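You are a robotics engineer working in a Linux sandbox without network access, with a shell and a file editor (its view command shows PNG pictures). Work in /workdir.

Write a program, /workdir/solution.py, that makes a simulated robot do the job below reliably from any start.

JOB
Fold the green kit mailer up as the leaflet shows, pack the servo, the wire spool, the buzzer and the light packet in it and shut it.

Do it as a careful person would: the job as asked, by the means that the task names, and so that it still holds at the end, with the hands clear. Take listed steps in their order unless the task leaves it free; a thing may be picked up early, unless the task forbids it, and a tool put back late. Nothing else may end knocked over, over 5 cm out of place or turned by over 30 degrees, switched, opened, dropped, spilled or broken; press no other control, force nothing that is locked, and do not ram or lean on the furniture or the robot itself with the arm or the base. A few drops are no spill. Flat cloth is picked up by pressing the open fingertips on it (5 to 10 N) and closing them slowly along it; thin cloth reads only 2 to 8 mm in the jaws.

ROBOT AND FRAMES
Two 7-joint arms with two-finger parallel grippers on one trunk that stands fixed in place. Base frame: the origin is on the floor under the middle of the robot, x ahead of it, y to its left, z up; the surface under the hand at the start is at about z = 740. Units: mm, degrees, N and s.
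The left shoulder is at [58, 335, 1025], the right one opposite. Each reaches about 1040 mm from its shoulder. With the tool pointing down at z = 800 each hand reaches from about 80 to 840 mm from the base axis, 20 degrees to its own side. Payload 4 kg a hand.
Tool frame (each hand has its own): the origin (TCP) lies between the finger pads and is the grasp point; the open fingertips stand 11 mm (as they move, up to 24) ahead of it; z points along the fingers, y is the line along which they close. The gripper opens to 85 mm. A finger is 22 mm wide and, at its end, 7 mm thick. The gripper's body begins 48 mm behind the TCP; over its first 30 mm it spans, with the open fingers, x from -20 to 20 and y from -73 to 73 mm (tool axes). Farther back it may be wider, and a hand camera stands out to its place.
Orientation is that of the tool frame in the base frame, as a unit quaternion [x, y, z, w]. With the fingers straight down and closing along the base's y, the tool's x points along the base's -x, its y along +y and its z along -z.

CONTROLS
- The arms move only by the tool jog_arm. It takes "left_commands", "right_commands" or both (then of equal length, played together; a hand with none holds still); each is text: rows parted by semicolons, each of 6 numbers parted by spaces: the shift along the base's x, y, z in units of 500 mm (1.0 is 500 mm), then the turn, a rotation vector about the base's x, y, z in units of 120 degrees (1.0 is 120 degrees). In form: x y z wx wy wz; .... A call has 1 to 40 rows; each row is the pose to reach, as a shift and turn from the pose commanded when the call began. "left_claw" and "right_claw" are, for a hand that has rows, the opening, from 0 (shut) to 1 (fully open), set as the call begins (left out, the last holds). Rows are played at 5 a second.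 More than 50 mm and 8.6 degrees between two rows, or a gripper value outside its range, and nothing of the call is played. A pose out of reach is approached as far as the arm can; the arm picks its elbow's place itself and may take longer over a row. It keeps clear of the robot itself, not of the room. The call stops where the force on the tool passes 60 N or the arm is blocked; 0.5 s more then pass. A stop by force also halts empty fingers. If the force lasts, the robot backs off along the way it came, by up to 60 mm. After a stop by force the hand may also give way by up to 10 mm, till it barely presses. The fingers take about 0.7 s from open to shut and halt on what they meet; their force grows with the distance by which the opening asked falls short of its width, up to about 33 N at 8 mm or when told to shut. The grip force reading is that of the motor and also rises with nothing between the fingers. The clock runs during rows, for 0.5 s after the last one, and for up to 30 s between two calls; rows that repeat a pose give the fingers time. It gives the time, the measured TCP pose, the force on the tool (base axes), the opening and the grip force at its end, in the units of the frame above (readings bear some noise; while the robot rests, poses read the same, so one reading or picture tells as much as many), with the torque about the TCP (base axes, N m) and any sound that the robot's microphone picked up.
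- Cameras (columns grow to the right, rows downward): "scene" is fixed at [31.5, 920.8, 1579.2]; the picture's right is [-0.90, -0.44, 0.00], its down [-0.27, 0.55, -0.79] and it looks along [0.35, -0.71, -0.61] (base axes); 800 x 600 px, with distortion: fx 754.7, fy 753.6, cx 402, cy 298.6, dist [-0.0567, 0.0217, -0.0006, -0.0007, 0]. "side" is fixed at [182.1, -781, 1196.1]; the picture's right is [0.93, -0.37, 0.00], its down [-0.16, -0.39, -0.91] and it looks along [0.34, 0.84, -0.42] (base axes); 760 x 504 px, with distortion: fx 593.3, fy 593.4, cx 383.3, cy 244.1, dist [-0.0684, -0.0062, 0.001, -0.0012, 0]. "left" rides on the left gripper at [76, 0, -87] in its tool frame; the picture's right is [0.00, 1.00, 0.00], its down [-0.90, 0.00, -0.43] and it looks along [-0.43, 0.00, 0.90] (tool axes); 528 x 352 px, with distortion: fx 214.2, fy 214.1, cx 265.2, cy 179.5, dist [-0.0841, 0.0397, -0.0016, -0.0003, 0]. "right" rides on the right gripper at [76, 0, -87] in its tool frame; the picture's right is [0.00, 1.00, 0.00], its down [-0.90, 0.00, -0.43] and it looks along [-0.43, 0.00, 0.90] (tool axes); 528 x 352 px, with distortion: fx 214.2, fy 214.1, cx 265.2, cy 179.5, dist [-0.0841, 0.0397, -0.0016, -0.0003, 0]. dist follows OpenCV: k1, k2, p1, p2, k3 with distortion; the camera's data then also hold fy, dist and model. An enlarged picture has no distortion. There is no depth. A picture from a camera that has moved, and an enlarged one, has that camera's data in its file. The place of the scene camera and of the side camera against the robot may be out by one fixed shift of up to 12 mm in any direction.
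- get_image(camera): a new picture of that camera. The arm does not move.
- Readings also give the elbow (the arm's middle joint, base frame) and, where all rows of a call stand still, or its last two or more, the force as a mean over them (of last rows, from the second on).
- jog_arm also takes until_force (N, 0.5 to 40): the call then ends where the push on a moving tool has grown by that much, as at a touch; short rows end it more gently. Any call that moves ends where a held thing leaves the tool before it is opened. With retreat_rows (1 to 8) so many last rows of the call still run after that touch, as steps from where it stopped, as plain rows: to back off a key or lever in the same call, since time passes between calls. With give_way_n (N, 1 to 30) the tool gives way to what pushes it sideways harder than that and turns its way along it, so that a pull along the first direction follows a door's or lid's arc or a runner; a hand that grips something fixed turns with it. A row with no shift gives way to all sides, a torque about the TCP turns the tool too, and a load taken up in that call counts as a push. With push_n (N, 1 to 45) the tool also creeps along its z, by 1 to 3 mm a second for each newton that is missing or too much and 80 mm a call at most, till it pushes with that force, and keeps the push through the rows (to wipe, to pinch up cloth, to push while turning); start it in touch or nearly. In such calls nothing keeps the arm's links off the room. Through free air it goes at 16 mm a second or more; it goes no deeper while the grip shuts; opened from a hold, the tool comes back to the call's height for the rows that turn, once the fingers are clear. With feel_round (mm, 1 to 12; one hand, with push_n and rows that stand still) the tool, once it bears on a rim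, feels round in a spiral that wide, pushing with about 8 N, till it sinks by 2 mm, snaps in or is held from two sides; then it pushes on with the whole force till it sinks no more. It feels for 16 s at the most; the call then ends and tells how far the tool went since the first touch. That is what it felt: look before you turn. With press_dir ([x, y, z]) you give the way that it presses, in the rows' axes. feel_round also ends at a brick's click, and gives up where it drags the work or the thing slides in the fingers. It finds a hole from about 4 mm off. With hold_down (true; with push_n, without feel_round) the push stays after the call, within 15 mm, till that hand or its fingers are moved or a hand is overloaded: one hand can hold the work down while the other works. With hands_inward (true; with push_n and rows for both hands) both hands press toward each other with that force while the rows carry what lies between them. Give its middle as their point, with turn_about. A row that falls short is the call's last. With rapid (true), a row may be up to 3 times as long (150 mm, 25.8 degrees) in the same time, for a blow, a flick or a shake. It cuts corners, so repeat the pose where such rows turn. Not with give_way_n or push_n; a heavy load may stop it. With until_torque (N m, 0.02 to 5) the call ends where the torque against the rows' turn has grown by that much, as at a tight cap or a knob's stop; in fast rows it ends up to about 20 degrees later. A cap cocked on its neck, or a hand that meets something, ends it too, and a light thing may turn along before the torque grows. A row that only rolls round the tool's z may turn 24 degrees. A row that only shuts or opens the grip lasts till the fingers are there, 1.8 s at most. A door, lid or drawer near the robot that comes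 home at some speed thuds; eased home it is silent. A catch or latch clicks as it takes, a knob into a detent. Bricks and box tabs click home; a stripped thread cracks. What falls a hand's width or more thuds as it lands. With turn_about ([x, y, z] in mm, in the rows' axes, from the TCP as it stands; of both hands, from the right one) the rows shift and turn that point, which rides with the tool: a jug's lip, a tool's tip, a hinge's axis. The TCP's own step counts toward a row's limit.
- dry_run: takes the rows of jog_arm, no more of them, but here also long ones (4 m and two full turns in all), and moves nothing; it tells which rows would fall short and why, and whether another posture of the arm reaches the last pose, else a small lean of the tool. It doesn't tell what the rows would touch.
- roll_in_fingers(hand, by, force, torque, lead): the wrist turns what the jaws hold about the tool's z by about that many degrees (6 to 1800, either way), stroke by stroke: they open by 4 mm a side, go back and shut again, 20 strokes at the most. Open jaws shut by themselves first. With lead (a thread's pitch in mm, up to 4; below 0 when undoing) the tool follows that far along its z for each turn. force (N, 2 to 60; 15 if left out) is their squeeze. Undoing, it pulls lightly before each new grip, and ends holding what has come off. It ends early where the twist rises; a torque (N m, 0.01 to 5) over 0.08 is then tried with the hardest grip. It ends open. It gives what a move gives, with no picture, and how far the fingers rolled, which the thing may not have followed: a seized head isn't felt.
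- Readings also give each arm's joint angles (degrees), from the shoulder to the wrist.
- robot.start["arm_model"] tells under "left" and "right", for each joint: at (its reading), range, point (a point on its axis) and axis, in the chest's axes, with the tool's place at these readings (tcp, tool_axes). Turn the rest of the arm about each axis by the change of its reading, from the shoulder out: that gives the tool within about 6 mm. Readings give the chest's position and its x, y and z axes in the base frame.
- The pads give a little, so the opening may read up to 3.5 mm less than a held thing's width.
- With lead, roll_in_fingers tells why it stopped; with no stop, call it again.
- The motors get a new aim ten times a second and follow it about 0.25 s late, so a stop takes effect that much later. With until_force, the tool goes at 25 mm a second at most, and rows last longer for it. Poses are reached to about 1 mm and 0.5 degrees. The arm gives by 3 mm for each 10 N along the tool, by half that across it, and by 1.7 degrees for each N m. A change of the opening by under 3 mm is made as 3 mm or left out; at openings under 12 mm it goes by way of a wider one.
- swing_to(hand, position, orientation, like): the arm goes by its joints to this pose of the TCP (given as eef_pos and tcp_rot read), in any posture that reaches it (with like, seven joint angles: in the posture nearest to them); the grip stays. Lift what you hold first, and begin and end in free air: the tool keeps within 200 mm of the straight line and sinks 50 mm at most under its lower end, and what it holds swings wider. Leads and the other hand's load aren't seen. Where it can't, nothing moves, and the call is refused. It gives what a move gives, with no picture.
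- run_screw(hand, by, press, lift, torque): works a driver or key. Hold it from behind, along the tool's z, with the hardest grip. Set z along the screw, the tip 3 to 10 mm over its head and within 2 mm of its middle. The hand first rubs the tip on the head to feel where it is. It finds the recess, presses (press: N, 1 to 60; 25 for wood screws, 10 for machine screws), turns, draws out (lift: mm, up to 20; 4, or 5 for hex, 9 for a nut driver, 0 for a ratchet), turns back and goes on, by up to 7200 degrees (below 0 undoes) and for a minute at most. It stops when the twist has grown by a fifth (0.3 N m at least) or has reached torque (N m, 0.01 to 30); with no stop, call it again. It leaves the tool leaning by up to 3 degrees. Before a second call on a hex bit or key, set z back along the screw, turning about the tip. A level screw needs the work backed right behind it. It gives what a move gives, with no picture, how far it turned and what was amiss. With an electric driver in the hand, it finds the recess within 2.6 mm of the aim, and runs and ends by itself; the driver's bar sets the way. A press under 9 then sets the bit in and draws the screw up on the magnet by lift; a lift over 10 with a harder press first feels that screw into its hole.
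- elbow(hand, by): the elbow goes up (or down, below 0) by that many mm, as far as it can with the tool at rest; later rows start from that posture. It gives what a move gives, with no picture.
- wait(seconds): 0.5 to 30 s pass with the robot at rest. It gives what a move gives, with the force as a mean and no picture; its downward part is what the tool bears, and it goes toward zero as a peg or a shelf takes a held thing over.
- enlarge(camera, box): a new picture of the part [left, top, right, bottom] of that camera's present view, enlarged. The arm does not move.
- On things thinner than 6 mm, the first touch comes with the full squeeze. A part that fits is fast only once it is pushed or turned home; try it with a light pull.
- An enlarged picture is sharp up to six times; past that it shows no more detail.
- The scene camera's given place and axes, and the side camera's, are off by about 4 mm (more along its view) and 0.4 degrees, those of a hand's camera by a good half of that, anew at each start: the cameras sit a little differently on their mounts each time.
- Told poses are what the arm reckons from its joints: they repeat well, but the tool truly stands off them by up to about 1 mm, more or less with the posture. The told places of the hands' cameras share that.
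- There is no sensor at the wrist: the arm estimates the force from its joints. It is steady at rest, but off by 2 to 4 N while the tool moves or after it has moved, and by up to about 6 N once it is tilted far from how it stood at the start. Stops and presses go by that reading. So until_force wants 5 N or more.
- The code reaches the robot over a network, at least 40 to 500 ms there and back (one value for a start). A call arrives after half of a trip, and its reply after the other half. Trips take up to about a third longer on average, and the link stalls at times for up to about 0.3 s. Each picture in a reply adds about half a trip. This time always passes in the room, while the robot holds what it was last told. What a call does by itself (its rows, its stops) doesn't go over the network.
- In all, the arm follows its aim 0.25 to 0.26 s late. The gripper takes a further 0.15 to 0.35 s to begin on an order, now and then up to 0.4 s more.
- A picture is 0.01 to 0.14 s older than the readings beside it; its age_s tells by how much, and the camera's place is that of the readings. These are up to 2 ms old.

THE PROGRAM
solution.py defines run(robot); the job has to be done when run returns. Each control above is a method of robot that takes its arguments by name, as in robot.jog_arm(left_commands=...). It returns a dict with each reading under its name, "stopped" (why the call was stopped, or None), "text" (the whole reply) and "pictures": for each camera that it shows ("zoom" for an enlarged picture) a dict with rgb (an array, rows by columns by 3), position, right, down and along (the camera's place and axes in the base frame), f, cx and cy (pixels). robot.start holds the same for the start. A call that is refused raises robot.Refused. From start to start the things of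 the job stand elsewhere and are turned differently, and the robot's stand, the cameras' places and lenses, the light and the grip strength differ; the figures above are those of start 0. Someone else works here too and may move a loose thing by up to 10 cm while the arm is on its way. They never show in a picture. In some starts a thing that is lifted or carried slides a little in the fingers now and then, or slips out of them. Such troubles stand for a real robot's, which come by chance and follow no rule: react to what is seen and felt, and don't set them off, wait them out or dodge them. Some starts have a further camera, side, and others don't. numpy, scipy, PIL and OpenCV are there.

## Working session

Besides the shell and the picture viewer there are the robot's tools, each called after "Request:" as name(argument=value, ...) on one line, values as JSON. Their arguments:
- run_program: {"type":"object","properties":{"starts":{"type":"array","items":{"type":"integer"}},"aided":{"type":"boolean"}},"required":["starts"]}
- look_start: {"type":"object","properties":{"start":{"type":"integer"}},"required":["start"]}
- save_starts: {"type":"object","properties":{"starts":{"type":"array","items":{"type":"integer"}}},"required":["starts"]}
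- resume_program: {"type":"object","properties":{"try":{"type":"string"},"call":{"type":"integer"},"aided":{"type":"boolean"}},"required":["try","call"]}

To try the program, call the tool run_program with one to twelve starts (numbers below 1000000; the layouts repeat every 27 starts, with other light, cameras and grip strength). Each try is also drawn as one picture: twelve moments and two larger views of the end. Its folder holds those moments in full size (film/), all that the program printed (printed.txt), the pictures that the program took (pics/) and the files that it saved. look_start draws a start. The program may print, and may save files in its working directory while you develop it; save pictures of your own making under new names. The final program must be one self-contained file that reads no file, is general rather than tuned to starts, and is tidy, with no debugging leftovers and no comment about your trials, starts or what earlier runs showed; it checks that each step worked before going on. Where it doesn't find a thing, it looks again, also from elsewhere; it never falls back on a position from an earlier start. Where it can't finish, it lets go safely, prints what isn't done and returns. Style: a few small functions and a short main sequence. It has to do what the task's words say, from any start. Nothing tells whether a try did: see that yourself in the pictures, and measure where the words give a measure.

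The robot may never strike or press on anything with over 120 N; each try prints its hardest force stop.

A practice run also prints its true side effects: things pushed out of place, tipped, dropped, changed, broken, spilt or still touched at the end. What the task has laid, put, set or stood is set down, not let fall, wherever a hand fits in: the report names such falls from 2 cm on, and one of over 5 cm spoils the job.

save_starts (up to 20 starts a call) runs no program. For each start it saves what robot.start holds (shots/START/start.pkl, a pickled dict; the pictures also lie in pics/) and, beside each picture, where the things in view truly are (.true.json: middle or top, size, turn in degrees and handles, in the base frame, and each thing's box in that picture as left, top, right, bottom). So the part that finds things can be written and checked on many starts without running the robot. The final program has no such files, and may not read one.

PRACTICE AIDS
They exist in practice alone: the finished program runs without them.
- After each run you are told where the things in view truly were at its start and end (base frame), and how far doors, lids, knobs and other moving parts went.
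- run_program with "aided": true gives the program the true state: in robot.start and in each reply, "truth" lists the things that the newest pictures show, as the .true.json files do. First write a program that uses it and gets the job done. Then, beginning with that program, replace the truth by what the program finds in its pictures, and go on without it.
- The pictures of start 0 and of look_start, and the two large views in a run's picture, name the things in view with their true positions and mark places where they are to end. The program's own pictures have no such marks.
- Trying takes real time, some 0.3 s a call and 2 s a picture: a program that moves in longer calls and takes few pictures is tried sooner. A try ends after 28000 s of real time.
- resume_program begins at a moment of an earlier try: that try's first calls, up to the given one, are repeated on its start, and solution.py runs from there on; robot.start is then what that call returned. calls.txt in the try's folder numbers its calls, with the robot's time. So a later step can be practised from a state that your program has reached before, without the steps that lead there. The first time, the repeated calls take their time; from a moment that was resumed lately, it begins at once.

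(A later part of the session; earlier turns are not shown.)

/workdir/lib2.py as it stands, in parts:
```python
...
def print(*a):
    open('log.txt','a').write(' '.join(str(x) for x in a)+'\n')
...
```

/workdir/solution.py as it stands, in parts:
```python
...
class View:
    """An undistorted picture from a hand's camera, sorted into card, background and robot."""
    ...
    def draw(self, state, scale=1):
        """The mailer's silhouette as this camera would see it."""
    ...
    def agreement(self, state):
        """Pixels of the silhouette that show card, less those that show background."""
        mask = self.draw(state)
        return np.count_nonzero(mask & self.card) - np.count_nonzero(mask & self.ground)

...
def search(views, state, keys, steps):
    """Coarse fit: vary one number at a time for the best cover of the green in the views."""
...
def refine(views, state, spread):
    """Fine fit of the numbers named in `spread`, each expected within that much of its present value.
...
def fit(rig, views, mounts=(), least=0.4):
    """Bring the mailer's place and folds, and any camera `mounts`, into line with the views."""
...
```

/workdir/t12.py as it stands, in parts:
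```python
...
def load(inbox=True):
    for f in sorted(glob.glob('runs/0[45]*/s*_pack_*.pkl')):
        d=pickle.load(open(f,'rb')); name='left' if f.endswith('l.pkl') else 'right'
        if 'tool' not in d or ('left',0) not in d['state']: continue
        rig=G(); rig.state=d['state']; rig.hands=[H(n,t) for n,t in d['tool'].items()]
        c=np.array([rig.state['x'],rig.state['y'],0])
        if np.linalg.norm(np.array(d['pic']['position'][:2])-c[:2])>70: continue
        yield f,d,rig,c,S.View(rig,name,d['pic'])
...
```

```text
truly, at the end (base frame, mm): green kit mailer middle [449.0, -9.0, 741.0], turned -91.0 degrees; servo middle [475.0, -43.0, 752.0], turned -92.0 degrees; green kit mailer inside top [453.0, -9.0, 743.0], turned -91.0 degrees; wire spool middle [477.0, 20.0, 753.0], turned -9.0 degrees; buzzer middle [426.0, 38.0, 751.0], turned 151.0 degrees; light packet middle [425.0, -31.0, 752.0], turned -92.0 degrees; green kit mailer left wall top middle [450.0, 86.0, 804.0], turned to 93.8 degrees (shut 90.0, open 0.0); green kit mailer right wall top middle [448.0, -104.0, 805.0], turned to 86.3 degrees (shut 90.0, open 0.0); green kit mailer left outer wall middle [450.0, 89.0, 773.0], turned to 89.6 degrees (shut 90.0, open 0.0); green kit mailer right outer wall middle [448.0, -108.0, 773.0], turned to 89.6 degrees (shut 90.0, open 0.0); green kit mailer left front ear middle [418.0, 86.0, 772.0], turned to 89.5 degrees (shut 90.0, open 0.0); green kit mailer left inner wall middle [450.0, 82.0, 773.0], turned to 85.5 degrees (shut 90.0, open 0.0); green kit mailer left lid wing middle [450.0, 77.0, 779.0], turned to 92.3 degrees (shut 90.0, open 0.0); green kit mailer right inner wall middle [448.0, -101.0, 774.0], turned to 93.0 degrees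 (shut 90.0, open 0.0); green kit mailer right front ear middle [416.0, -104.0, 772.0], turned to 89.5 degrees (shut 90.0, open 0.0); green kit mailer right lid wing middle [449.0, -95.0, 779.0], turned to 92.3 degrees (shut 90.0, open 0.0)
truly, parts that move: green kit mailer left lid wing turns from 90 (shut) to 0 (open) degrees: 0 at the start, 0 to 158 on the way, 92.3 at the end; green kit mailer left back ear turns from 90 (shut) to 0 (open) degrees: 0 at the start, -63.5 to 144.9 on the way, 89.5 at the end; green kit mailer right inner wall turns from 90 (shut) to 0 (open) degrees: 0 at the start, 0 to 109.6 on the way, 93 at the end; green kit mailer lid turns from 90 (shut) to 0 (open) degrees: -0 at the start, -12.1 to 91.2 on the way, 91.2 at the end; green kit mailer tuck flap turns from 90 (shut) to 0 (open) degrees: -0 at the start, -0.1 to 116.5 on the way, 88.4 at the end; green kit mailer right wall top turns from 90 (shut) to 0 (open) degrees: 0 at the start, -0.3 to 87.5 on the way, 86.3 at the end; green kit mailer back wall turns from 90 (shut) to 0 (open) degrees: -0 at the start, -0 to 158.1 on the way, 91.1 at the end; green kit mailer left wall top turns from 90 (shut) to 0 (open) degrees: 0 at the start, -0.5 to 99.4 on the way, 93.8 at the end
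Trouble: the fingers missed the buzzer
The mailer is folded, packed and shut.

start 20007: the program ran to its end; ended at 966 s after 369 calls; force stops 0; side effects: none; picture: runs/061_start20007/film.png
truly, at the start (base frame, mm): green kit mailer middle [407.0, 42.0, 741.0], turned -91.0 degrees; servo middle [498.0, 348.0, 749.0], turned 148.0 degrees; green kit mailer inside top [411.0, 42.0, 743.0], turned -91.0 degrees; wire spool middle [597.0, 232.0, 750.0], turned 51.0 degrees; buzzer middle [467.0, -369.0, 748.0], turned 72.0 degrees; light packet middle [706.0, -250.0, 749.0], turned -162.0 degrees; green kit mailer right inner wall middle [404.0, -157.0, 741.0], turned to 0.0 degrees (shut 90.0, open 0.0); green kit mailer right wall top middle [404.0, -123.0, 741.0], turned to 0.0 degrees (shut 90.0, open 0.0); green kit mailer right back ear middle [492.0, -79.0, 741.0], turned to 0.0 degrees (shut 90.0, open 0.0); green kit mailer right outer wall middle [405.0, -88.0, 741.0], turned to -0.0 degrees (shut 90.0, open 0.0); green kit mailer right lid wing middle [580.0, -71.0, 741.0], turned to 0.0 degrees (shut 90.0, open 0.0); green kit mailer left inner wall middle [411.0, 241.0, 741.0], turned to 0.0 degrees (shut 90.0, open 0.0); green kit mailer left wall top middle [410.0, 207.0, 741.0], turned to 0.0 degrees (shut 90.0, open 0.0); green kit mailer left back ear middle [496.0, 161.0, 741.0], turned to 0.0 degrees (shut 90.0, open 0.0); green kit mailer left outer wall middle [410.0, 172.0, 741.0], turned to -0.0 degrees (shut 90.0, open 0.0); green kit mailer right front ear middle [319.0, -76.0, 741.0], turned to -0.0 degrees (shut 90.0, open 0.0)
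truly, at the end (base frame, mm): green kit mailer middle [453.0, -8.0, 741.0], turned -89.0 degrees; servo middle [483.0, -41.0, 752.0], turned 90.0 degrees; green kit mailer inside top [457.0, -8.0, 743.0], turned -89.0 degrees; wire spool middle [479.0, 22.0, 753.0], turned 50.0 degrees; buzzer middle [430.0, 39.0, 751.0], turned 75.0 degrees; light packet middle [429.0, -31.0, 752.0], turned -90.0 degrees; green kit mailer left wall top middle [451.0, 87.0, 804.0], turned to 93.0 degrees (shut 90.0, open 0.0); green kit mailer right wall top middle [455.0, -103.0, 805.0], turned to 86.8 degrees (shut 90.0, open 0.0); green kit mailer left outer wall middle [451.0, 90.0, 773.0], turned to 89.6 degrees (shut 90.0, open 0.0); green kit mailer left front ear middle [419.0, 86.0, 772.0], turned to 89.5 degrees (shut 90.0, open 0.0); green kit mailer right outer wall middle [455.0, -107.0, 773.0], turned to 89.6 degrees (shut 90.0, open 0.0); green kit mailer left inner wall middle [451.0, 83.0, 773.0], turned to 86.3 degrees (shut 90.0, open 0.0); green kit mailer left lid wing middle [452.0, 78.0, 779.0], turned to 91.1 degrees (shut 90.0, open 0.0); green kit mailer left back ear middle [482.0, 88.0, 771.0], turned to 89.5 degrees (shut 90.0, open 0.0); green kit mailer right front ear middle [423.0, -104.0, 772.0], turned to 89.5 degrees (shut 90.0, open 0.0); green kit mailer right inner wall middle [455.0, -99.0, 774.0], turned to 92.5 degrees (shut 90.0, open 0.0)
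truly, parts that move: green kit mailer right inner wall turns from 90 (shut) to 0 (open) degrees: 0 at the start, 0 to 109.7 on the way, 92.5 at the end; green kit mailer right wall top turns from 90 (shut) to 0 (open) degrees: 0 at the start, -0.3 to 90.8 on the way, 86.8 at the end; green kit mailer right back ear turns from 90 (shut) to 0 (open) degrees: 0 at the start, -70.7 to 141.4 on the way, 89.5 at the end; green kit mailer right outer wall turns from 90 (shut) to 0 (open) degrees: -0 at the start, -0.1 to 90.4 on the way, 89.6 at the end; green kit mailer right lid wing turns from 90 (shut) to 0 (open) degrees: 0 at the start, -0.8 to 157.5 on the way, 90.6 at the end; green kit mailer left inner wall turns from 90 (shut) to 0 (open) degrees: 0 at the start, 0 to 108 on the way, 86.3 at the end; green kit mailer left wall top turns from 90 (shut) to 0 (open) degrees: 0 at the start, -0.6 to 99.4 on the way, 93 at the end; green kit mailer left back ear turns from 90 (shut) to 0 (open) degrees: 0 at the start, -70.7 to 146.5 on the way, 89.5 at the end
Trouble: the fingers missed the wire spool
The mailer is folded, packed and shut.

start 20008: the program ran to its end; ended at 883 s after 382 calls; force stops 0; side effects: none; picture: runs/061_start20008/film.png
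truly, at the start (base frame, mm): green kit mailer middle [321.0, -24.0, 741.0], turned -64.0 degrees; servo middle [312.0, 317.0, 749.0], turned 172.0 degrees; green kit mailer inside top [325.0, -22.0, 743.0], turned -64.0 degrees; wire spool middle [492.0, 276.0, 750.0], turned -35.0 degrees; buzzer middle [459.0, -379.0, 748.0], turned -138.0 degrees; light packet middle [334.0, -411.0, 749.0], turned 178.0 degrees; green kit mailer tuck flap middle [553.0, 87.0, 741.0], turned to -0.0 degrees (shut 90.0, open 0.0); green kit mailer left lid wing middle [431.0, 151.0, 741.0], turned to 0.0 degrees (shut 90.0, open 0.0); green kit mailer lid middle [479.0, 51.0, 741.0], turned to -0.0 degrees (shut 90.0, open 0.0); green kit mailer right inner wall middle [407.0, -204.0, 741.0], turned to 0.0 degrees (shut 90.0, open 0.0); green kit mailer back wall middle [401.0, 14.0, 741.0], turned to -0.0 degrees (shut 90.0, open 0.0); green kit mailer left back ear middle [348.0, 121.0, 741.0], turned to 0.0 degrees (shut 90.0, open 0.0); green kit mailer right lid wing middle [527.0, -48.0, 741.0], turned to 0.0 degrees (shut 90.0, open 0.0); green kit mailer right wall top middle [393.0, -173.0, 741.0], turned to 0.0 degrees (shut 90.0, open 0.0); green kit mailer right outer wall middle [377.0, -141.0, 741.0], turned to -0.0 degrees (shut 90.0, open 0.0); leaflet middle [751.0, -74.0, 873.0], turned -96.0 degrees
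truly, at the end (base frame, mm): green kit mailer middle [456.0, -10.0, 741.0], turned -90.0 degrees; servo middle [487.0, -46.0, 752.0], turned 92.0 degrees; green kit mailer inside top [460.0, -10.0, 743.0], turned -90.0 degrees; wire spool middle [483.0, 17.0, 753.0], turned -34.0 degrees; buzzer middle [436.0, 36.0, 751.0], turned -137.0 degrees; light packet middle [434.0, -33.0, 752.0], turned -91.0 degrees; green kit mailer left wall top middle [457.0, 85.0, 804.0], turned to 94.5 degrees (shut 90.0, open 0.0); green kit mailer right wall top middle [455.0, -106.0, 805.0], turned to 87.3 degrees (shut 90.0, open 0.0); green kit mailer left outer wall middle [457.0, 88.0, 773.0], turned to 89.6 degrees (shut 90.0, open 0.0); green kit mailer right outer wall middle [455.0, -109.0, 773.0], turned to 89.6 degrees (shut 90.0, open 0.0); green kit mailer left front ear middle [425.0, 85.0, 772.0], turned to 89.5 degrees (shut 90.0, open 0.0); green kit mailer left lid wing middle [458.0, 77.0, 779.0], turned to 88.0 degrees (shut 90.0, open 0.0); green kit mailer left inner wall middle [457.0, 81.0, 773.0], turned to 85.8 degrees (shut 90.0, open 0.0); green kit mailer right front ear middle [424.0, -105.0, 772.0], turned to 89.5 degrees (shut 90.0, open 0.0); green kit mailer right lid wing middle [456.0, -98.0, 779.0], turned to 89.1 degrees (shut 90.0, open 0.0); green kit mailer right inner wall middle [455.0, -102.0, 774.0], turned to 92.0 degrees (shut 90.0, open 0.0)
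truly, parts that move: green kit mailer tuck flap turns from 90 (shut) to 0 (open) degrees: -0 at the start, -0.1 to 115.3 on the way, 88.4 at the end; green kit mailer left lid wing turns from 90 (shut) to 0 (open) degrees: 0 at the start, 0 to 152.6 on the way, 88 at the end; green kit mailer lid turns from 90 (shut) to 0 (open) degrees: -0 at the start, -14.2 to 91.2 on the way, 91.2 at the end; green kit mailer right inner wall turns from 90 (shut) to 0 (open) degrees: 0 at the start, 0 to 108.8 on the way, 92 at the end; green kit mailer back wall turns from 90 (shut) to 0 (open) degrees: -0 at the start, -0 to 159.5 on the way, 91.1 at the end; green kit mailer left back ear turns from 90 (shut) to 0 (open) degrees: 0 at the start, -68 to 145.3 on the way, 89.5 at the end; green kit mailer right lid wing turns from 90 (shut) to 0 (open) degrees: 0 at the start, -0.4 to 151.3 on the way, 89.1 at the end; green kit mailer right wall top turns from 90 (shut) to 0 (open) degrees: 0 at the start, -0.3 to 90.7 on the way, 87.3 at the end
The mailer is folded, packed and shut.

start 20009: the program ran to its end; ended at 1037 s after 445 calls; force stops 1, the hardest at 60 N; side effects: none; picture: runs/061_start20009/film.png
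truly, at the start (base frame, mm): green kit mailer middle [413.0, 53.0, 741.0], turned -94.0 degrees; servo middle [568.0, 396.0, 749.0], turned -136.0 degrees; green kit mailer inside top [417.0, 52.0, 743.0], turned -94.0 degrees; wire spool middle [555.0, 276.0, 750.0], turned 125.0 degrees; buzzer middle [602.0, -167.0, 748.0], turned 133.0 degrees; light packet middle [415.0, -247.0, 749.0], turned -45.0 degrees; green kit mailer left inner wall middle [426.0, 251.0, 741.0], turned to 0.0 degrees (shut 90.0, open 0.0); green kit mailer left wall top middle [424.0, 217.0, 741.0], turned to 0.0 degrees (shut 90.0, open 0.0); green kit mailer left back ear middle [507.0, 167.0, 741.0], turned to 0.0 degrees (shut 90.0, open 0.0); green kit mailer left outer wall middle [421.0, 182.0, 741.0], turned to -0.0 degrees (shut 90.0, open 0.0); green kit mailer left lid wing middle [595.0, 152.0, 741.0], turned to 0.0 degrees (shut 90.0, open 0.0); green kit mailer right wall top middle [403.0, -112.0, 741.0], turned to 0.0 degrees (shut 90.0, open 0.0); green kit mailer right outer wall middle [405.0, -77.0, 741.0], turned to -0.0 degrees (shut 90.0, open 0.0); green kit mailer right back ear middle [492.0, -72.0, 741.0], turned to 0.0 degrees (shut 90.0, open 0.0); green kit mailer right inner wall middle [401.0, -146.0, 741.0], turned to 0.0 degrees (shut 90.0, open 0.0); green kit mailer right front ear middle [319.0, -62.0, 741.0], turned to -0.0 degrees (shut 90.0, open 0.0)
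truly, at the end (base frame, mm): green kit mailer middle [481.0, -9.0, 741.0], turned -74.0 degrees; servo middle [505.0, 15.0, 752.0], turned 120.0 degrees; green kit mailer inside top [485.0, -8.0, 743.0], turned -74.0 degrees; wire spool middle [493.0, 60.0, 753.0], turned 148.0 degrees; buzzer middle [440.0, 47.0, 751.0], turned 151.0 degrees; light packet middle [455.0, -6.0, 752.0], turned 107.0 degrees; green kit mailer left wall top middle [455.0, 82.0, 804.0], turned to 94.0 degrees (shut 90.0, open 0.0); green kit mailer left back ear middle [485.0, 91.0, 771.0], turned to 89.5 degrees (shut 90.0, open 0.0); green kit mailer left outer wall middle [454.0, 85.0, 773.0], turned to 89.6 degrees (shut 90.0, open 0.0); green kit mailer right wall top middle [508.0, -101.0, 805.0], turned to 85.7 degrees (shut 90.0, open 0.0); green kit mailer left lid wing middle [458.0, 75.0, 779.0], turned to 89.0 degrees (shut 90.0, open 0.0); green kit mailer left inner wall middle [456.0, 79.0, 773.0], turned to 85.3 degrees (shut 90.0, open 0.0); green kit mailer right front ear middle [478.0, -109.0, 772.0], turned to 89.5 degrees (shut 90.0, open 0.0); green kit mailer left front ear middle [424.0, 73.0, 772.0], turned to 89.5 degrees (shut 90.0, open 0.0); green kit mailer right outer wall middle [509.0, -104.0, 773.0], turned to 89.6 degrees (shut 90.0, open 0.0); green kit mailer right inner wall middle [507.0, -97.0, 774.0], turned to 93.6 degrees (shut 90.0, open 0.0)
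truly, parts that move: green kit mailer left inner wall turns from 90 (shut) to 0 (open) degrees: 0 at the start, 0 to 102.6 on the way, 85.3 at the end; green kit mailer left wall top turns from 90 (shut) to 0 (open) degrees: 0 at the start, -0.6 to 99.1 on the way, 94 at the end; green kit mailer left back ear turns from 90 (shut) to 0 (open) degrees: 0 at the start, -69.4 to 143.4 on the way, 89.5 at the end; green kit mailer left outer wall turns from 90 (shut) to 0 (open) degrees: -0 at the start, -0.1 to 90.4 on the way, 89.6 at the end; green kit mailer left lid wing turns from 90 (shut) to 0 (open) degrees: 0 at the start, 0 to 158 on the way, 89 at the end; green kit mailer right wall top turns from 90 (shut) to 0 (open) degrees: 0 at the start, -0.3 to 90.7 on the way, 85.7 at the end; green kit mailer right outer wall turns from 90 (shut) to 0 (open) degrees: -0 at the start, -0.1 to 90.4 on the way, 89.6 at the end; green kit mailer right back ear turns from 90 (shut) to 0 (open) degrees: 0 at the start, -69.4 to 142.5 on the way, 89.5 at the end
Trouble: the hand was stopped: stopped in row 3 (left hand): the force on the tool passed its limit at 60 N (the readings are from after the stop); the commanded pose is now the measured one
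Trouble: the mailer is not seen
The mailer is folded, packed and shut.

start 20010: the program ran to its end; ended at 885 s after 389 calls; force stops 0; side effects: none; picture: runs/061_start20010/film.png
truly, at the start (base frame, mm): green kit mailer middle [353.0, -68.0, 741.0], turned -78.0 degrees; servo middle [443.0, 199.0, 749.0], turned 46.0 degrees; green kit mailer inside top [357.0, -68.0, 743.0], turned -78.0 degrees; wire spool middle [572.0, 168.0, 750.0], turned -162.0 degrees; buzzer middle [468.0, -345.0, 748.0], turned -88.0 degrees; light packet middle [287.0, -415.0, 749.0], turned 111.0 degrees; green kit mailer right inner wall middle [395.0, -263.0, 741.0], turned to 0.0 degrees (shut 90.0, open 0.0); green kit mailer left back ear middle [412.0, 67.0, 741.0], turned to 0.0 degrees (shut 90.0, open 0.0); green kit mailer right wall top middle [388.0, -230.0, 741.0], turned to 0.0 degrees (shut 90.0, open 0.0); green kit mailer left lid wing middle [500.0, 76.0, 741.0], turned to 0.0 degrees (shut 90.0, open 0.0); green kit mailer left outer wall middle [325.0, 59.0, 741.0], turned to -0.0 degrees (shut 90.0, open 0.0); green kit mailer right back ear middle [463.0, -167.0, 741.0], turned to 0.0 degrees (shut 90.0, open 0.0); green kit mailer right outer wall middle [381.0, -195.0, 741.0], turned to -0.0 degrees (shut 90.0, open 0.0); green kit mailer left wall top middle [318.0, 93.0, 741.0], turned to 0.0 degrees (shut 90.0, open 0.0); green kit mailer back wall middle [439.0, -50.0, 741.0], turned to -0.0 degrees (shut 90.0, open 0.0); green kit mailer lid middle [523.0, -31.0, 741.0], turned to -0.0 degrees (shut 90.0, open 0.0)
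truly, at the end (base frame, mm): green kit mailer middle [451.0, -4.0, 742.0], turned -90.0 degrees; servo middle [477.0, -38.0, 752.0], turned -93.0 degrees; green kit mailer inside top [455.0, -4.0, 743.0], turned -90.0 degrees; wire spool middle [479.0, 26.0, 753.0], turned -162.0 degrees; buzzer middle [431.0, 43.0, 752.0], turned -85.0 degrees; light packet middle [427.0, -26.0, 752.0], turned 89.0 degrees; green kit mailer left wall top middle [452.0, 91.0, 804.0], turned to 95.0 degrees (shut 90.0, open 0.0); green kit mailer right wall top middle [451.0, -99.0, 805.0], turned to 87.7 degrees (shut 90.0, open 0.0); green kit mailer left outer wall middle [452.0, 94.0, 773.0], turned to 89.6 degrees (shut 90.0, open 0.0); green kit mailer right outer wall middle [451.0, -103.0, 773.0], turned to 89.6 degrees (shut 90.0, open 0.0); green kit mailer left front ear middle [420.0, 91.0, 772.0], turned to 89.5 degrees (shut 90.0, open 0.0); green kit mailer left inner wall middle [452.0, 88.0, 773.0], turned to 85.3 degrees (shut 90.0, open 0.0); green kit mailer left lid wing middle [453.0, 83.0, 779.0], turned to 90.9 degrees (shut 90.0, open 0.0); green kit mailer right front ear middle [419.0, -99.0, 772.0], turned to 89.5 degrees (shut 90.0, open 0.0); green kit mailer right inner wall middle [451.0, -95.0, 774.0], turned to 91.7 degrees (shut 90.0, open 0.0); green kit mailer left back ear middle [483.0, 91.0, 771.0], turned to 89.5 degrees (shut 90.0, open 0.0)
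truly, parts that move: green kit mailer right inner wall turns from 90 (shut) to 0 (open) degrees: 0 at the start, 0 to 109.2 on the way, 91.7 at the end; green kit mailer left back ear turns from 90 (shut) to 0 (open) degrees: 0 at the start, -70.8 to 143.4 on the way, 89.5 at the end; green kit mailer right wall top turns from 90 (shut) to 0 (open) degrees: 0 at the start, -0.3 to 91.2 on the way, 87.7 at the end; green kit mailer left lid wing turns from 90 (shut) to 0 (open) degrees: 0 at the start, 0 to 157.4 on the way, 90.9 at the end; green kit mailer left outer wall turns from 90 (shut) to 0 (open) degrees: -0 at the start, -0.1 to 90.4 on the way, 89.6 at the end; green kit mailer right back ear turns from 90 (shut) to 0 (open) degrees: 0 at the start, -70.8 to 141.6 on the way, 89.5 at the end; green kit mailer right outer wall turns from 90 (shut) to 0 (open) degrees: -0 at the start, -0.1 to 90.4 on the way, 89.6 at the end; green kit mailer left wall top turns from 90 (shut) to 0 (open) degrees: 0 at the start, -0.6 to 99 on the way, 95 at the end
The mailer is folded, packed and shut.

start 20011: the program ran to its end; ended at 1031 s after 399 calls; force stops 0; side effects: none; picture: runs/061_start20011/film.png
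truly, at the start (base frame, mm): green kit mailer middle [327.0, 8.0, 741.0], turned -84.0 degrees; servo middle [617.0, 330.0, 749.0], turned -37.0 degrees; green kit mailer inside top [331.0, 8.0, 743.0], turned -84.0 degrees; wire spool middle [484.0, 236.0, 750.0], turned -162.0 degrees; buzzer middle [580.0, -191.0, 748.0], turned -55.0 degrees; light packet middle [456.0, -225.0, 749.0], turned 168.0 degrees; green kit mailer left lid wing middle [488.0, 137.0, 741.0], turned to 0.0 degrees (shut 90.0, open 0.0); green kit mailer left back ear middle [400.0, 137.0, 741.0], turned to 0.0 degrees (shut 90.0, open 0.0); green kit mailer right back ear middle [426.0, -102.0, 741.0], turned to 0.0 degrees (shut 90.0, open 0.0); green kit mailer lid middle [500.0, 27.0, 741.0], turned to -0.0 degrees (shut 90.0, open 0.0); green kit mailer tuck flap middle [582.0, 36.0, 741.0], turned to -0.0 degrees (shut 90.0, open 0.0); green kit mailer left wall top middle [309.0, 172.0, 741.0], turned to 0.0 degrees (shut 90.0, open 0.0); green kit mailer left inner wall middle [305.0, 206.0, 741.0], turned to 0.0 degrees (shut 90.0, open 0.0); green kit mailer right lid wing middle [513.0, -82.0, 741.0], turned to 0.0 degrees (shut 90.0, open 0.0); green kit mailer right wall top middle [345.0, -156.0, 741.0], turned to 0.0 degrees (shut 90.0, open 0.0); green kit mailer right outer wall middle [341.0, -121.0, 741.0], turned to -0.0 degrees (shut 90.0, open 0.0)
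truly, at the end (base frame, mm): green kit mailer middle [449.0, -11.0, 742.0], turned -91.0 degrees; servo middle [474.0, -47.0, 753.0], turned -91.0 degrees; green kit mailer inside top [453.0, -11.0, 743.0], turned -91.0 degrees; wire spool middle [477.0, 16.0, 753.0], turned -164.0 degrees; buzzer middle [428.0, 36.0, 752.0], turned -63.0 degrees; light packet middle [424.0, -33.0, 752.0], turned -92.0 degrees; green kit mailer right wall top middle [447.0, -107.0, 805.0], turned to 87.6 degrees (shut 90.0, open 0.0); green kit mailer left wall top middle [451.0, 84.0, 804.0], turned to 95.0 degrees (shut 90.0, open 0.0); green kit mailer right lid wing middle [443.0, -97.0, 794.0], turned to 92.7 degrees (shut 90.0, open 0.0); green kit mailer left lid wing middle [447.0, 74.0, 794.0], turned to 93.6 degrees (shut 90.0, open 0.0); green kit mailer right outer wall middle [447.0, -110.0, 773.0], turned to 89.6 degrees (shut 90.0, open 0.0); green kit mailer left outer wall middle [451.0, 87.0, 773.0], turned to 89.6 degrees (shut 90.0, open 0.0); green kit mailer right inner wall middle [447.0, -103.0, 774.0], turned to 91.8 degrees (shut 90.0, open 0.0); green kit mailer right front ear middle [415.0, -106.0, 772.0], turned to 89.5 degrees (shut 90.0, open 0.0); green kit mailer left front ear middle [419.0, 84.0, 772.0], turned to 89.5 degrees (shut 90.0, open 0.0); green kit mailer right back ear middle [478.0, -107.0, 771.0], turned to 89.5 degrees (shut 90.0, open 0.0)
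truly, parts that move: green kit mailer left lid wing turns from 90 (shut) to 0 (open) degrees: 0 at the start, 0 to 160.4 on the way, 93.6 at the end; green kit mailer left back ear turns from 90 (shut) to 0 (open) degrees: 0 at the start, -63.4 to 146.2 on the way, 89.5 at the end; green kit mailer right back ear turns from 90 (shut) to 0 (open) degrees: 0 at the start, -63.4 to 141.5 on the way, 89.5 at the end; green kit mailer lid turns from 90 (shut) to 0 (open) degrees: -0 at the start, -11.3 to 76.5 on the way, 76 at the end; green kit mailer tuck flap turns from 90 (shut) to 0 (open) degrees: -0 at the start, -0 to 116.9 on the way, 100.6 at the end; green kit mailer left wall top turns from 90 (shut) to 0 (open) degrees: 0 at the start, -0.5 to 99.4 on the way, 95 at the end; green kit mailer left inner wall turns from 90 (shut) to 0 (open) degrees: 0 at the start, 0 to 102.6 on the way, 85.3 at the end; green kit mailer right lid wing turns from 90 (shut) to 0 (open) degrees: 0 at the start, -0.9 to 159.9 on the way, 92.7 at the end
Trouble: the servo slipped
The mailer is folded, packed and shut.

start 20012: the program ran to its end; ended at 1035 s after 376 calls; force stops 0; side effects: none; picture: runs/061_start20012/film.png
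truly, at the start (base frame, mm): green kit mailer middle [406.0, 92.0, 741.0], turned -73.0 degrees; servo middle [579.0, 380.0, 749.0], turned -178.0 degrees; green kit mailer inside top [409.0, 93.0, 743.0], turned -73.0 degrees; wire spool middle [644.0, 305.0, 750.0], turned 148.0 degrees; buzzer middle [618.0, -76.0, 748.0], turned 148.0 degrees; light packet middle [495.0, -228.0, 749.0], turned -58.0 degrees; green kit mailer right inner wall middle [463.0, -98.0, 741.0], turned to 0.0 degrees (shut 90.0, open 0.0); green kit mailer right wall top middle [454.0, -66.0, 741.0], turned to 0.0 degrees (shut 90.0, open 0.0); green kit mailer right back ear middle [523.0, 2.0, 741.0], turned to 0.0 degrees (shut 90.0, open 0.0); green kit mailer right outer wall middle [443.0, -32.0, 741.0], turned to -0.0 degrees (shut 90.0, open 0.0); green kit mailer right lid wing middle [605.0, 37.0, 741.0], turned to 0.0 degrees (shut 90.0, open 0.0); green kit mailer right front ear middle [358.0, -48.0, 741.0], turned to -0.0 degrees (shut 90.0, open 0.0); green kit mailer left back ear middle [454.0, 232.0, 741.0], turned to 0.0 degrees (shut 90.0, open 0.0); green kit mailer back wall middle [490.0, 118.0, 741.0], turned to -0.0 degrees (shut 90.0, open 0.0); green kit mailer left inner wall middle [348.0, 283.0, 741.0], turned to 0.0 degrees (shut 90.0, open 0.0); green kit mailer left lid wing middle [541.0, 248.0, 741.0], turned to 0.0 degrees (shut 90.0, open 0.0)
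truly, at the end (base frame, mm): green kit mailer middle [452.0, -4.0, 741.0], turned -91.0 degrees; servo middle [482.0, -39.0, 752.0], turned 94.0 degrees; green kit mailer inside top [456.0, -4.0, 743.0], turned -91.0 degrees; wire spool middle [477.0, 24.0, 753.0], turned 133.0 degrees; buzzer middle [425.0, 33.0, 751.0], turned 148.0 degrees; light packet middle [424.0, -30.0, 752.0], turned 88.0 degrees; green kit mailer left wall top middle [453.0, 91.0, 804.0], turned to 93.0 degrees (shut 90.0, open 0.0); green kit mailer right wall top middle [450.0, -99.0, 805.0], turned to 83.4 degrees (shut 90.0, open 0.0); green kit mailer left outer wall middle [453.0, 94.0, 773.0], turned to 89.6 degrees (shut 90.0, open 0.0); green kit mailer right outer wall middle [450.0, -103.0, 773.0], turned to 89.6 degrees (shut 90.0, open 0.0); green kit mailer left front ear middle [421.0, 91.0, 772.0], turned to 89.5 degrees (shut 90.0, open 0.0); green kit mailer left inner wall middle [453.0, 87.0, 773.0], turned to 86.4 degrees (shut 90.0, open 0.0); green kit mailer left lid wing middle [454.0, 82.0, 779.0], turned to 92.1 degrees (shut 90.0, open 0.0); green kit mailer right front ear middle [418.0, -99.0, 772.0], turned to 89.5 degrees (shut 90.0, open 0.0); green kit mailer left back ear middle [484.0, 90.0, 771.0], turned to 89.5 degrees (shut 90.0, open 0.0); green kit mailer right inner wall middle [450.0, -96.0, 774.0], turned to 95.9 degrees (shut 90.0, open 0.0)
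truly, parts that move: green kit mailer right inner wall turns from 90 (shut) to 0 (open) degrees: 0 at the start, 0 to 111.8 on the way, 95.9 at the end; green kit mailer right wall top turns from 90 (shut) to 0 (open) degrees: 0 at the start, -0.2 to 88.8 on the way, 83.4 at the end; green kit mailer right back ear turns from 90 (shut) to 0 (open) degrees: 0 at the start, -68.3 to 141.5 on the way, 89.5 at the end; green kit mailer right outer wall turns from 90 (shut) to 0 (open) degrees: -0 at the start, -0.1 to 90.4 on the way, 89.6 at the end; green kit mailer right lid wing turns from 90 (shut) to 0 (open) degrees: 0 at the start, 0 to 157.4 on the way, 91.3 at the end; green kit mailer right front ear turns from 90 (shut) to 0 (open) degrees: -0 at the start, -49.3 to 141.7 on the way, 89.5 at the end; green kit mailer left back ear turns from 90 (shut) to 0 (open) degrees: 0 at the start, -68.3 to 143.6 on the way, 89.5 at the end; green kit mailer back wall turns from 90 (shut) to 0 (open) degrees: -0 at the start, -0 to 159.3 on the way, 91.1 at the end
Trouble: the fingers missed the servo
The mailer is folded, packed and shut.
```

```bash
cd /workdir; cat ends.py; python3 ends.py 061; tail -32 runs/061_start20011/calls.txt | cut -c1-200; ls runs/061_start20011/pics | tail -8; ls runs/061_start20011/film
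```

```text
import sys,glob,cv2,numpy as np,json
ims=[]
for d in sorted(glob.glob('runs/%s_*'%sys.argv[1])):
    row=[]
    for side in 'left','right':
        f=sorted(glob.glob(d+'/pics/*_%s.png'%side))[-1]; im=cv2.imread(f); b,g,r=im.astype(float).transpose(2,0,1)
        m=((g>1.2*np.maximum(r,b)+3)).astype('u1'); m=cv2.morphologyEx(m,cv2.MORPH_CLOSE,np.ones((7,7)))
        n,l,s,c=cv2.connectedComponentsWithStats(m); k=1+np.argmax(s[1:,4]); x,y=(s[k,:2]+s[k,2:4]/2).astype(int)
        row.append(cv2.resize(cv2.getRectSubPix(im,(140,130),(float(x),float(y))),(224,208),interpolation=cv2.INTER_CUBIC))
    im=np.hstack(row); cv2.putText(im,d.split('start')[-1],(3,16),0,0.6,(0,0,255),2); ims.append(im)
while len(ims)%3: ims.append(np.zeros_like(ims[0]))
cv2.imwrite('pics/m.png',np.vstack([np.hstack(ims[i:i+3]) for i in range(0,len(ims),3)]))
368 938.2 s get_image
369 939.6 s get_image
370 940.4 s get_image
371 944.0 s jog_arm
372 946.1 s jog_arm
373 946.6 s get_image
374 953.5 s jog_arm
375 955.0 s jog_arm
376 957.6 s jog_arm
377 961.2 s jog_arm
378 963.2 s jog_arm
379 967.4 s jog_arm
380 972.9 s jog_arm
381 973.3 s get_image
382 979.6 s jog_arm
383 985.1 s jog_arm
384 987.1 s jog_arm
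385 989.1 s jog_arm
386 990.8 s jog_arm
387 992.9 s jog_arm
388 994.4 s jog_arm
389 996.4 s jog_arm
390 998.1 s jog_arm
391 1001.0 s jog_arm
392 1011.9 s wait
393 1014.6 s jog_arm
394 1019.7 s jog_arm
395 1021.7 s jog_arm
396 1023.7 s jog_arm
397 1029.7 s wait
398 1030.2 s get_image
399 1030.8 s get_image
424_right.json
424_right.png
433_right.json
433_right.png
451_left.json
451_left.png
452_right.json
452_right.png
00_0s.png
01_55s.png
02_81s.png
03_120s.png
04_177s.png
05_253s.png
06_322s.png
07_458s.png
08_634s.png
09_826s.png
10_923s.png
11_1031s.png
```

View /workdir/pics/m.png

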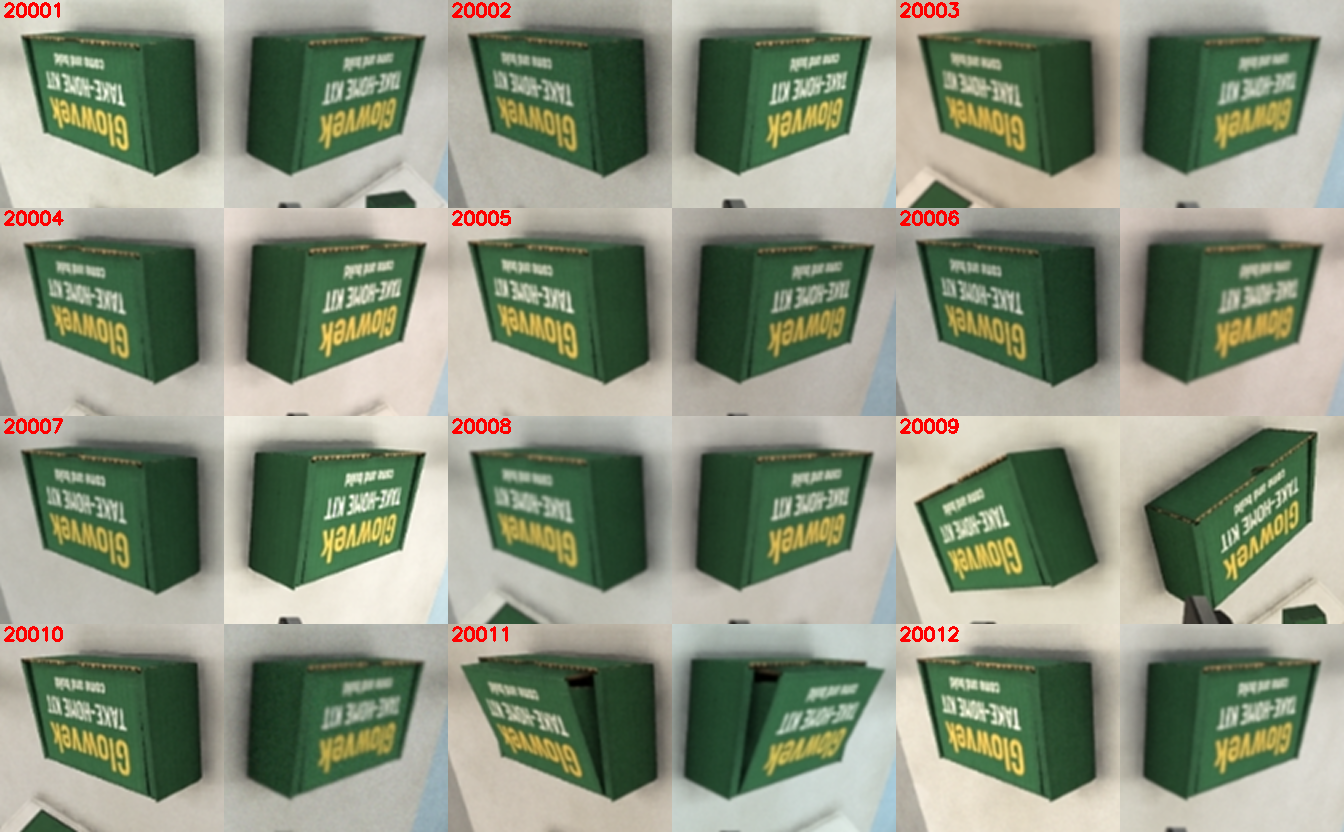

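```bash
cd /workdir && tail -22 runs/061_start20012/calls.txt | awk '{printf "%s:%s:%s ",$1,$2,substr($4,1,3)}'; echo; echo; tail -125 runs/061_start20009/calls.txt | awk '{printf "%s:%s:%s ",$1,$2,substr($4,1,3)}'; echo; ls runs/061_start20009/pics/*.png | tail -32 | xargs -n1 basename | tr '\n' ' '; ls runs/061_start20009/film; cat m2.py | head -20
```

```text
355:966.3:jog 356:968.5:jog 357:972.1:jog 358:977.6:jog 359:978.1:get 360:984.6:jog 361:990.3:jog 362:992.3:jog 363:994.3:jog 364:996.1:jog 365:997.7:jog 366:999.4:jog 367:1001.8:jog 368:1004.3:jog 369:1015.3:wai 370:1017.5:jog 371:1022.7:jog 372:1024.8:jog 373:1026.8:jog 374:1032.8:wai 375:1033.4:get 376:1034.3:get 

321:736.5:jog 322:736.6:get 323:739.3:jog 324:739.5:get 325:742.3:jog 326:744.4:jog 327:748.6:jog 328:749.9:jog 329:751.8:jog 330:752.9:jog 331:753.9:jog 332:756.4:jog 333:758.6:jog 334:763.9:jog 335:764.0:get 336:769.4:jog 337:771.1:swi 338:771.2:get 339:771.6:get 340:777.1:jog 341:779.8:jog 342:781.8:jog 343:782.9:jog 344:783.1:get 345:786.0:jog 346:791.6:jog 347:796.3:wai 348:799.3:jog 349:801.0:jog 350:803.7:jog 351:805.6:jog 352:810.1:jog 353:810.2:get 354:810.5:get 355:811.6:get 356:811.9:get 357:817.8:jog 358:820.5:jog 359:822.5:jog 360:823.6:jog 361:823.8:get 362:826.0:jog 363:830.9:jog 364:835.6:wai 365:838.6:jog 366:840.3:jog 367:842.6:jog 368:844.3:jog 369:848.8:jog 370:849.0:get 371:849.3:get 372:850.1:get 373:850.4:get 374:853.9:jog 375:855.8:jog 376:856.0:get 377:861.7:jog 378:863.0:jog 379:864.9:jog 380:868.1:jog 381:869.9:jog 382:874.2:jog 383:879.4:jog 384:879.6:get 385:886.6:jog 386:891.9:jog 387:893.5:jog 388:895.2:jog 389:896.7:jog 390:898.0:jog 391:899.3:jog 392:901.0:jog 393:902.5:jog 394:905.1:jog 395:915.8:wai 396:918.2:jog 397:923.1:jog 398:924.8:jog 399:926.6:jog 400:932.2:wai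 401:932.4:get 402:932.7:get 403:933.6:get 404:933.9:get 405:937.1:jog 406:939.0:jog 407:939.1:get 408:941.5:jog 409:946.8:jog 410:950.5:wai 411:953.3:jog 412:955.2:jog 413:955.4:get 414:959.5:jog 415:960.8:jog 416:962.4:jog 417:963.9:jog 418:964.1:get 419:964.4:get 420:967.1:jog 421:969.0:jog 422:969.3:get 423:971.3:jog 424:975.8:jog 425:979.5:wai 426:982.3:jog 427:984.2:jog 428:984.4:get 429:990.6:jog 430:997.8:jog 431:999.3:jog 432:1001.0:jog 433:1002.5:jog 434:1003.8:jog 435:1005.0:jog 436:1007.7:jog 437:1009.8:jog 438:1020.5:wai 439:1022.1:jog 440:1027.1:jog 441:1028.7:jog 442:1030.6:jog 443:1036.3:wai 444:1036.5:get 445:1036.8:get 
352_right.png 364_right.png 366_right.png 368_right.png 370_right.png 381_right.png 385_left.png 386_right.png 391_left.png 401_left.png 402_right.png 403_left.png 404_right.png 409_right.png 418_left.png 419_right.png 420_left.png 421_right.png 425_right.png 433_right.png 451_left.png 452_right.png 453_left.png 454_right.png 457_right.png 464_right.png 469_left.png 470_right.png 473_right.png 479_right.png 496_left.png 497_right.png 00_0s.png
01_53s.png
02_77s.png
03_124s.png
04_181s.png
05_234s.png
06_329s.png
07_412s.png
08_582s.png
09_810s.png
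10_899s.png
11_1037s.png
import sys,cv2,numpy as np,glob
cols=int(sys.argv[1]); w=int(sys.argv[2]); fs=[f for p in sys.argv[3:] for f in sorted(glob.glob(p))]
ims=[]
for f in fs:
    im=cv2.imread(f); im=cv2.resize(im,(w,int(w*im.shape[0]/im.shape[1])),interpolation=cv2.INTER_AREA if im.shape[1]>w else cv2.INTER_CUBIC)
    cv2.putText(im,f.replace('runs/','')[-40:],(3,12),0,0.4,(0,0,255),1); ims.append(im)
h=max(i.shape[0] for i in ims); ims=[np.pad(i,((0,h-i.shape[0]),(0,0),(0,0))) for i in ims]
while len(ims)%cols: ims.append(np.zeros_like(ims[0]))
cv2.imwrite('pics/m.png',np.vstack([np.hstack(ims[i:i+cols]) for i in range(0,len(ims),cols)])); print(len(fs))
```

```bash
cd /workdir && cd runs/061_start20009 && python3 - <<'P'
import cv2,numpy as np
fs=['pics/%s.png'%n for n in '425_right 433_right 451_left 452_right 453_left 454_right 457_right 464_right 469_left 470_right 473_right 479_right'.split()]
ims=[]
for f in fs:
    im=cv2.imread(f)[:300,90:440].copy(); cv2.putText(im,f[5:],(3,16),0,0.5,(0,0,255),1); ims.append(im)
cv2.imwrite('/workdir/pics/m.png',np.vstack([np.hstack(ims[i:i+4]) for i in range(0,12,4)]))
P
```

```text
(no output)
```

View /workdir/pics/m.png

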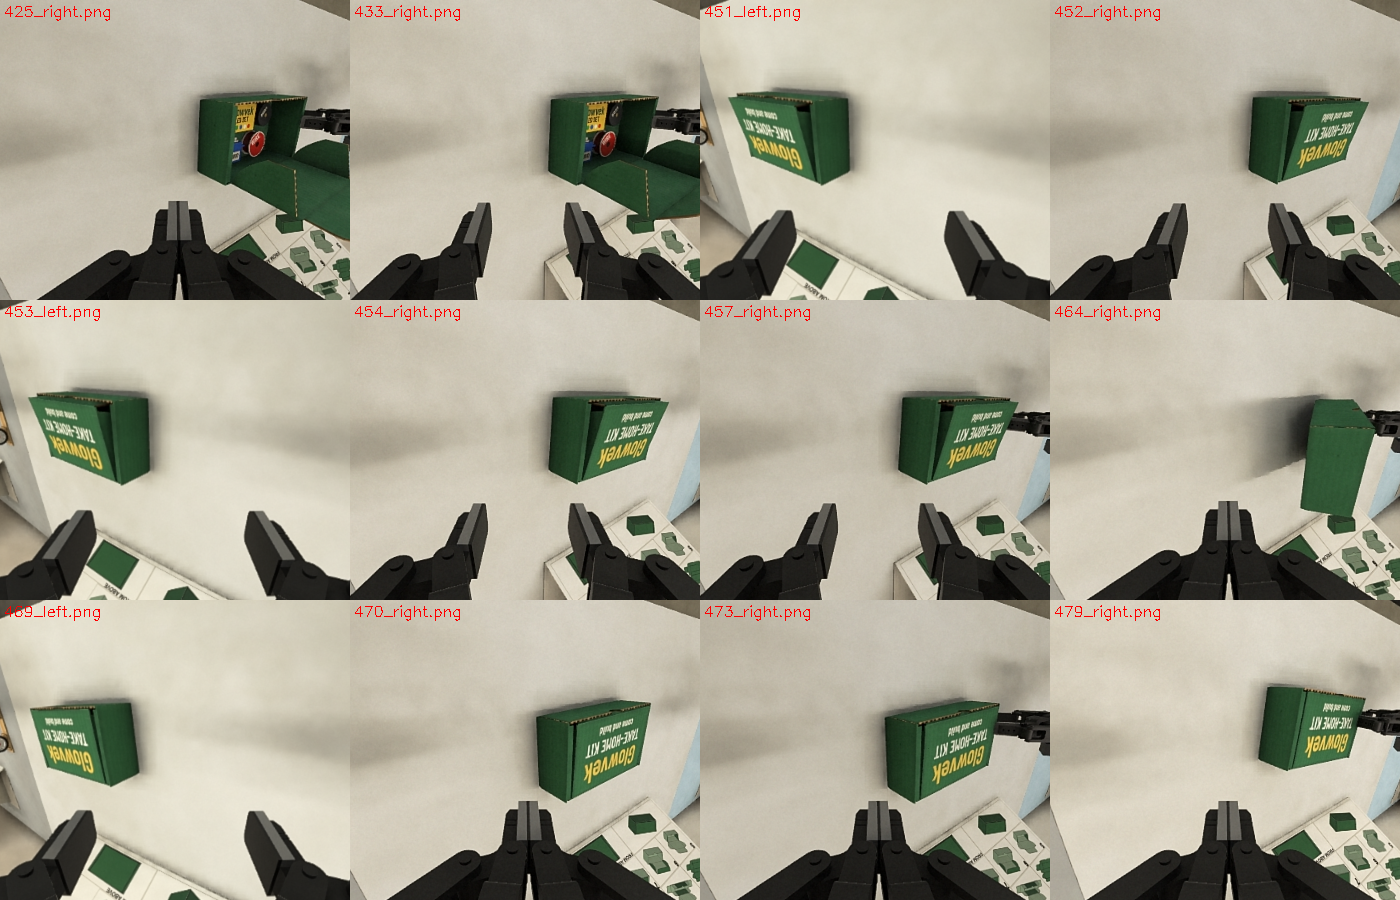

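```bash
cd /workdir && cat runs/061_start20011/pics/452_right.json | cut -c1-600; ls runs/061_start20011/pics/*.png | head -16 | xargs -n1 basename | tr '\n' ' '; cat > off.py <<'P'
"""Offline views from a final-build try."""
import glob,json,cv2,numpy as np
from scipy.spatial.transform import Rotation as R
class OH:
    def __init__(s,n,p,gap): 
        s.name=n; s.g=gap
        ax=np.array([p['right'],p['down'],p['along']]); T=np.array([[0,1,0],[-.9027,0,-.4303],[-.4303,0,.9027]])
        s.R=R.from_matrix(ax.T@T); s.p=np.array(p['position'])-s.R.apply([76,0,-87])
    def measured(s): return s.p,s.R
    def gap(s): return s.g
class ORig: pass
def pic(f):
    p=json.load(open(f[:-3]+'json')); p['rgb']=cv2.imread(f)[:,:,::-1].copy(); return p
def views(S,rig,fs,gaps):
    ps=[(f.split('_')[-1][:-4],pic(f)) for f in fs]
    rig.hands=[OH(n,p,g) for (n,p),g in zip(ps,gaps)]
    return [S.View(rig,n,p) for n,p in ps]
def pics(run): return [f for f in sorted(glob.glob('/workdir/runs/%s/pics/*.png'%run)) if f.endswith(('left.png','right.png')) and '/000_' not in f]
def calibrated(S,run):
    rig=ORig(); rig.state={**dict.fromkeys([*S.PANELS,*S.MOUNTS],0.0),**dict(zip(S.PLACE,S.BENCH))}; rig.loose=set(); fs=pics(run); V=[]
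    for k in range(0,10,2):
        V+=views(S,rig,fs[k:k+2],(0,0))
        if k==2: S.fit(rig,V,S.MOUNTS)
    S.fit(rig,V,S.MOUNTS,least=0.6)
    return rig
def erect(S,rig,lid=90,flap=88):
    rig.state.update({k:90 for k in S.PANELS if k!='floor'}); rig.state.update(lid=lid,flap=flap,x=452,y=-5,yaw=0)
    rig.loose={'lid','flap','left_wing','right_wing'}
P
cp old/final_v2.py solution.py; cat > t16.py <<'P'
import solution as S, off, numpy as np, cv2, pickle
rig=off.calibrated(S,'061_start20011'); print(np.round([rig.state[k] for k in S.MOUNTS],2))
off.erect(S,rig); V=off.views(S,rig,off.pics('061_start20011')[-2:],(85,50))
f=lambda st:{k:round(float(st[k]),1) for k in ('x','y','yaw','lid','flap','left_wing','right_wing')}
sp={'x':8,'y':8,'yaw':3,**dict.fromkeys(rig.loose,4)}
for lid in 90,84,76:
    st,q=S.refine(V,{**rig.state,'lid':lid,'flap':88 if lid>80 else 100,'x':449,'y':-11,'yaw':-1},sp); print(f(st),round(q,2),[v.agreement(st) for v in V])
rig.state.update(x=449,y=-11,yaw=-1)
print(f(S.search(V,rig.state,[p for p in S.PANELS if p in rig.loose],(20,8,4))))
S.fit(rig,V); print(f(rig.state))
ims=[]
for v in V:
    im=cv2.resize(v.rgb.astype('u1'),None,fx=4,fy=4,interpolation=cv2.INTER_CUBIC); m=v.draw(rig.state,4).astype('u1'); im[cv2.morphologyEx(m,cv2.MORPH_GRADIENT,np.ones((2,2)))>0]=(255,0,0)
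    y,x=np.argwhere(m).mean(0).astype(int); ims.append(im[y-260:y+260,x-300:x+300])
cv2.imwrite('pics/m.png',np.hstack(ims)[:,:,::-1])
P
python3 t16.py
```

```text
{"position": [366.8, -328.4, 988.9], "right": [0.0009, 0.8221, 0.5693], "down": [0.9009, -0.2478, 0.3564], "along": [0.4341, 0.5126, -0.7409], "f": 214.2, "cx": 265.2, "cy": 179.5, "fy": 214.1, "dist": [-0.0841, 0.0397, -0.0016, -0.0003, 0], "model": "radial", "age_s": 0.056}
000_left.png 000_right.png 000_scene.png 000_side.png 002_left.png 003_right.png 006_left.png 007_right.png 010_left.png 011_right.png 013_left.png 014_right.png 017_left.png 018_right.png 021_left.png 023_left.png [-0.29 -1.17  0.77  0.04 -0.05 -0.29  0.34 -0.41 -0.05  0.39  0.11 -0.16]
{'x': 449.0, 'y': -12.4, 'yaw': -1.5, 'lid': 91.9, 'flap': 88.0, 'left_wing': 90.0, 'right_wing': 90.0} 0.88 [np.int64(4930), np.int64(4993)]
{'x': 448.4, 'y': -12.3, 'yaw': -1.4, 'lid': 77.7, 'flap': 90.7, 'left_wing': 90.0, 'right_wing': 90.0} 0.88 [np.int64(4970), np.int64(4910)]
{'x': 448.7, 'y': -12.4, 'yaw': -1.7, 'lid': 77.7, 'flap': 99.2, 'left_wing': 90.0, 'right_wing': 90.0} 0.93 [np.int64(5080), np.int64(5111)]
{'x': 449.0, 'y': -11.0, 'yaw': -1.0, 'lid': 98.0, 'flap': 88.0, 'left_wing': 90.0, 'right_wing': 90.0}
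{'x': 448.9, 'y': -12.4, 'yaw': -1.6, 'lid': 94.1, 'flap': 88.0, 'left_wing': 90.0, 'right_wing': 90.0}
```

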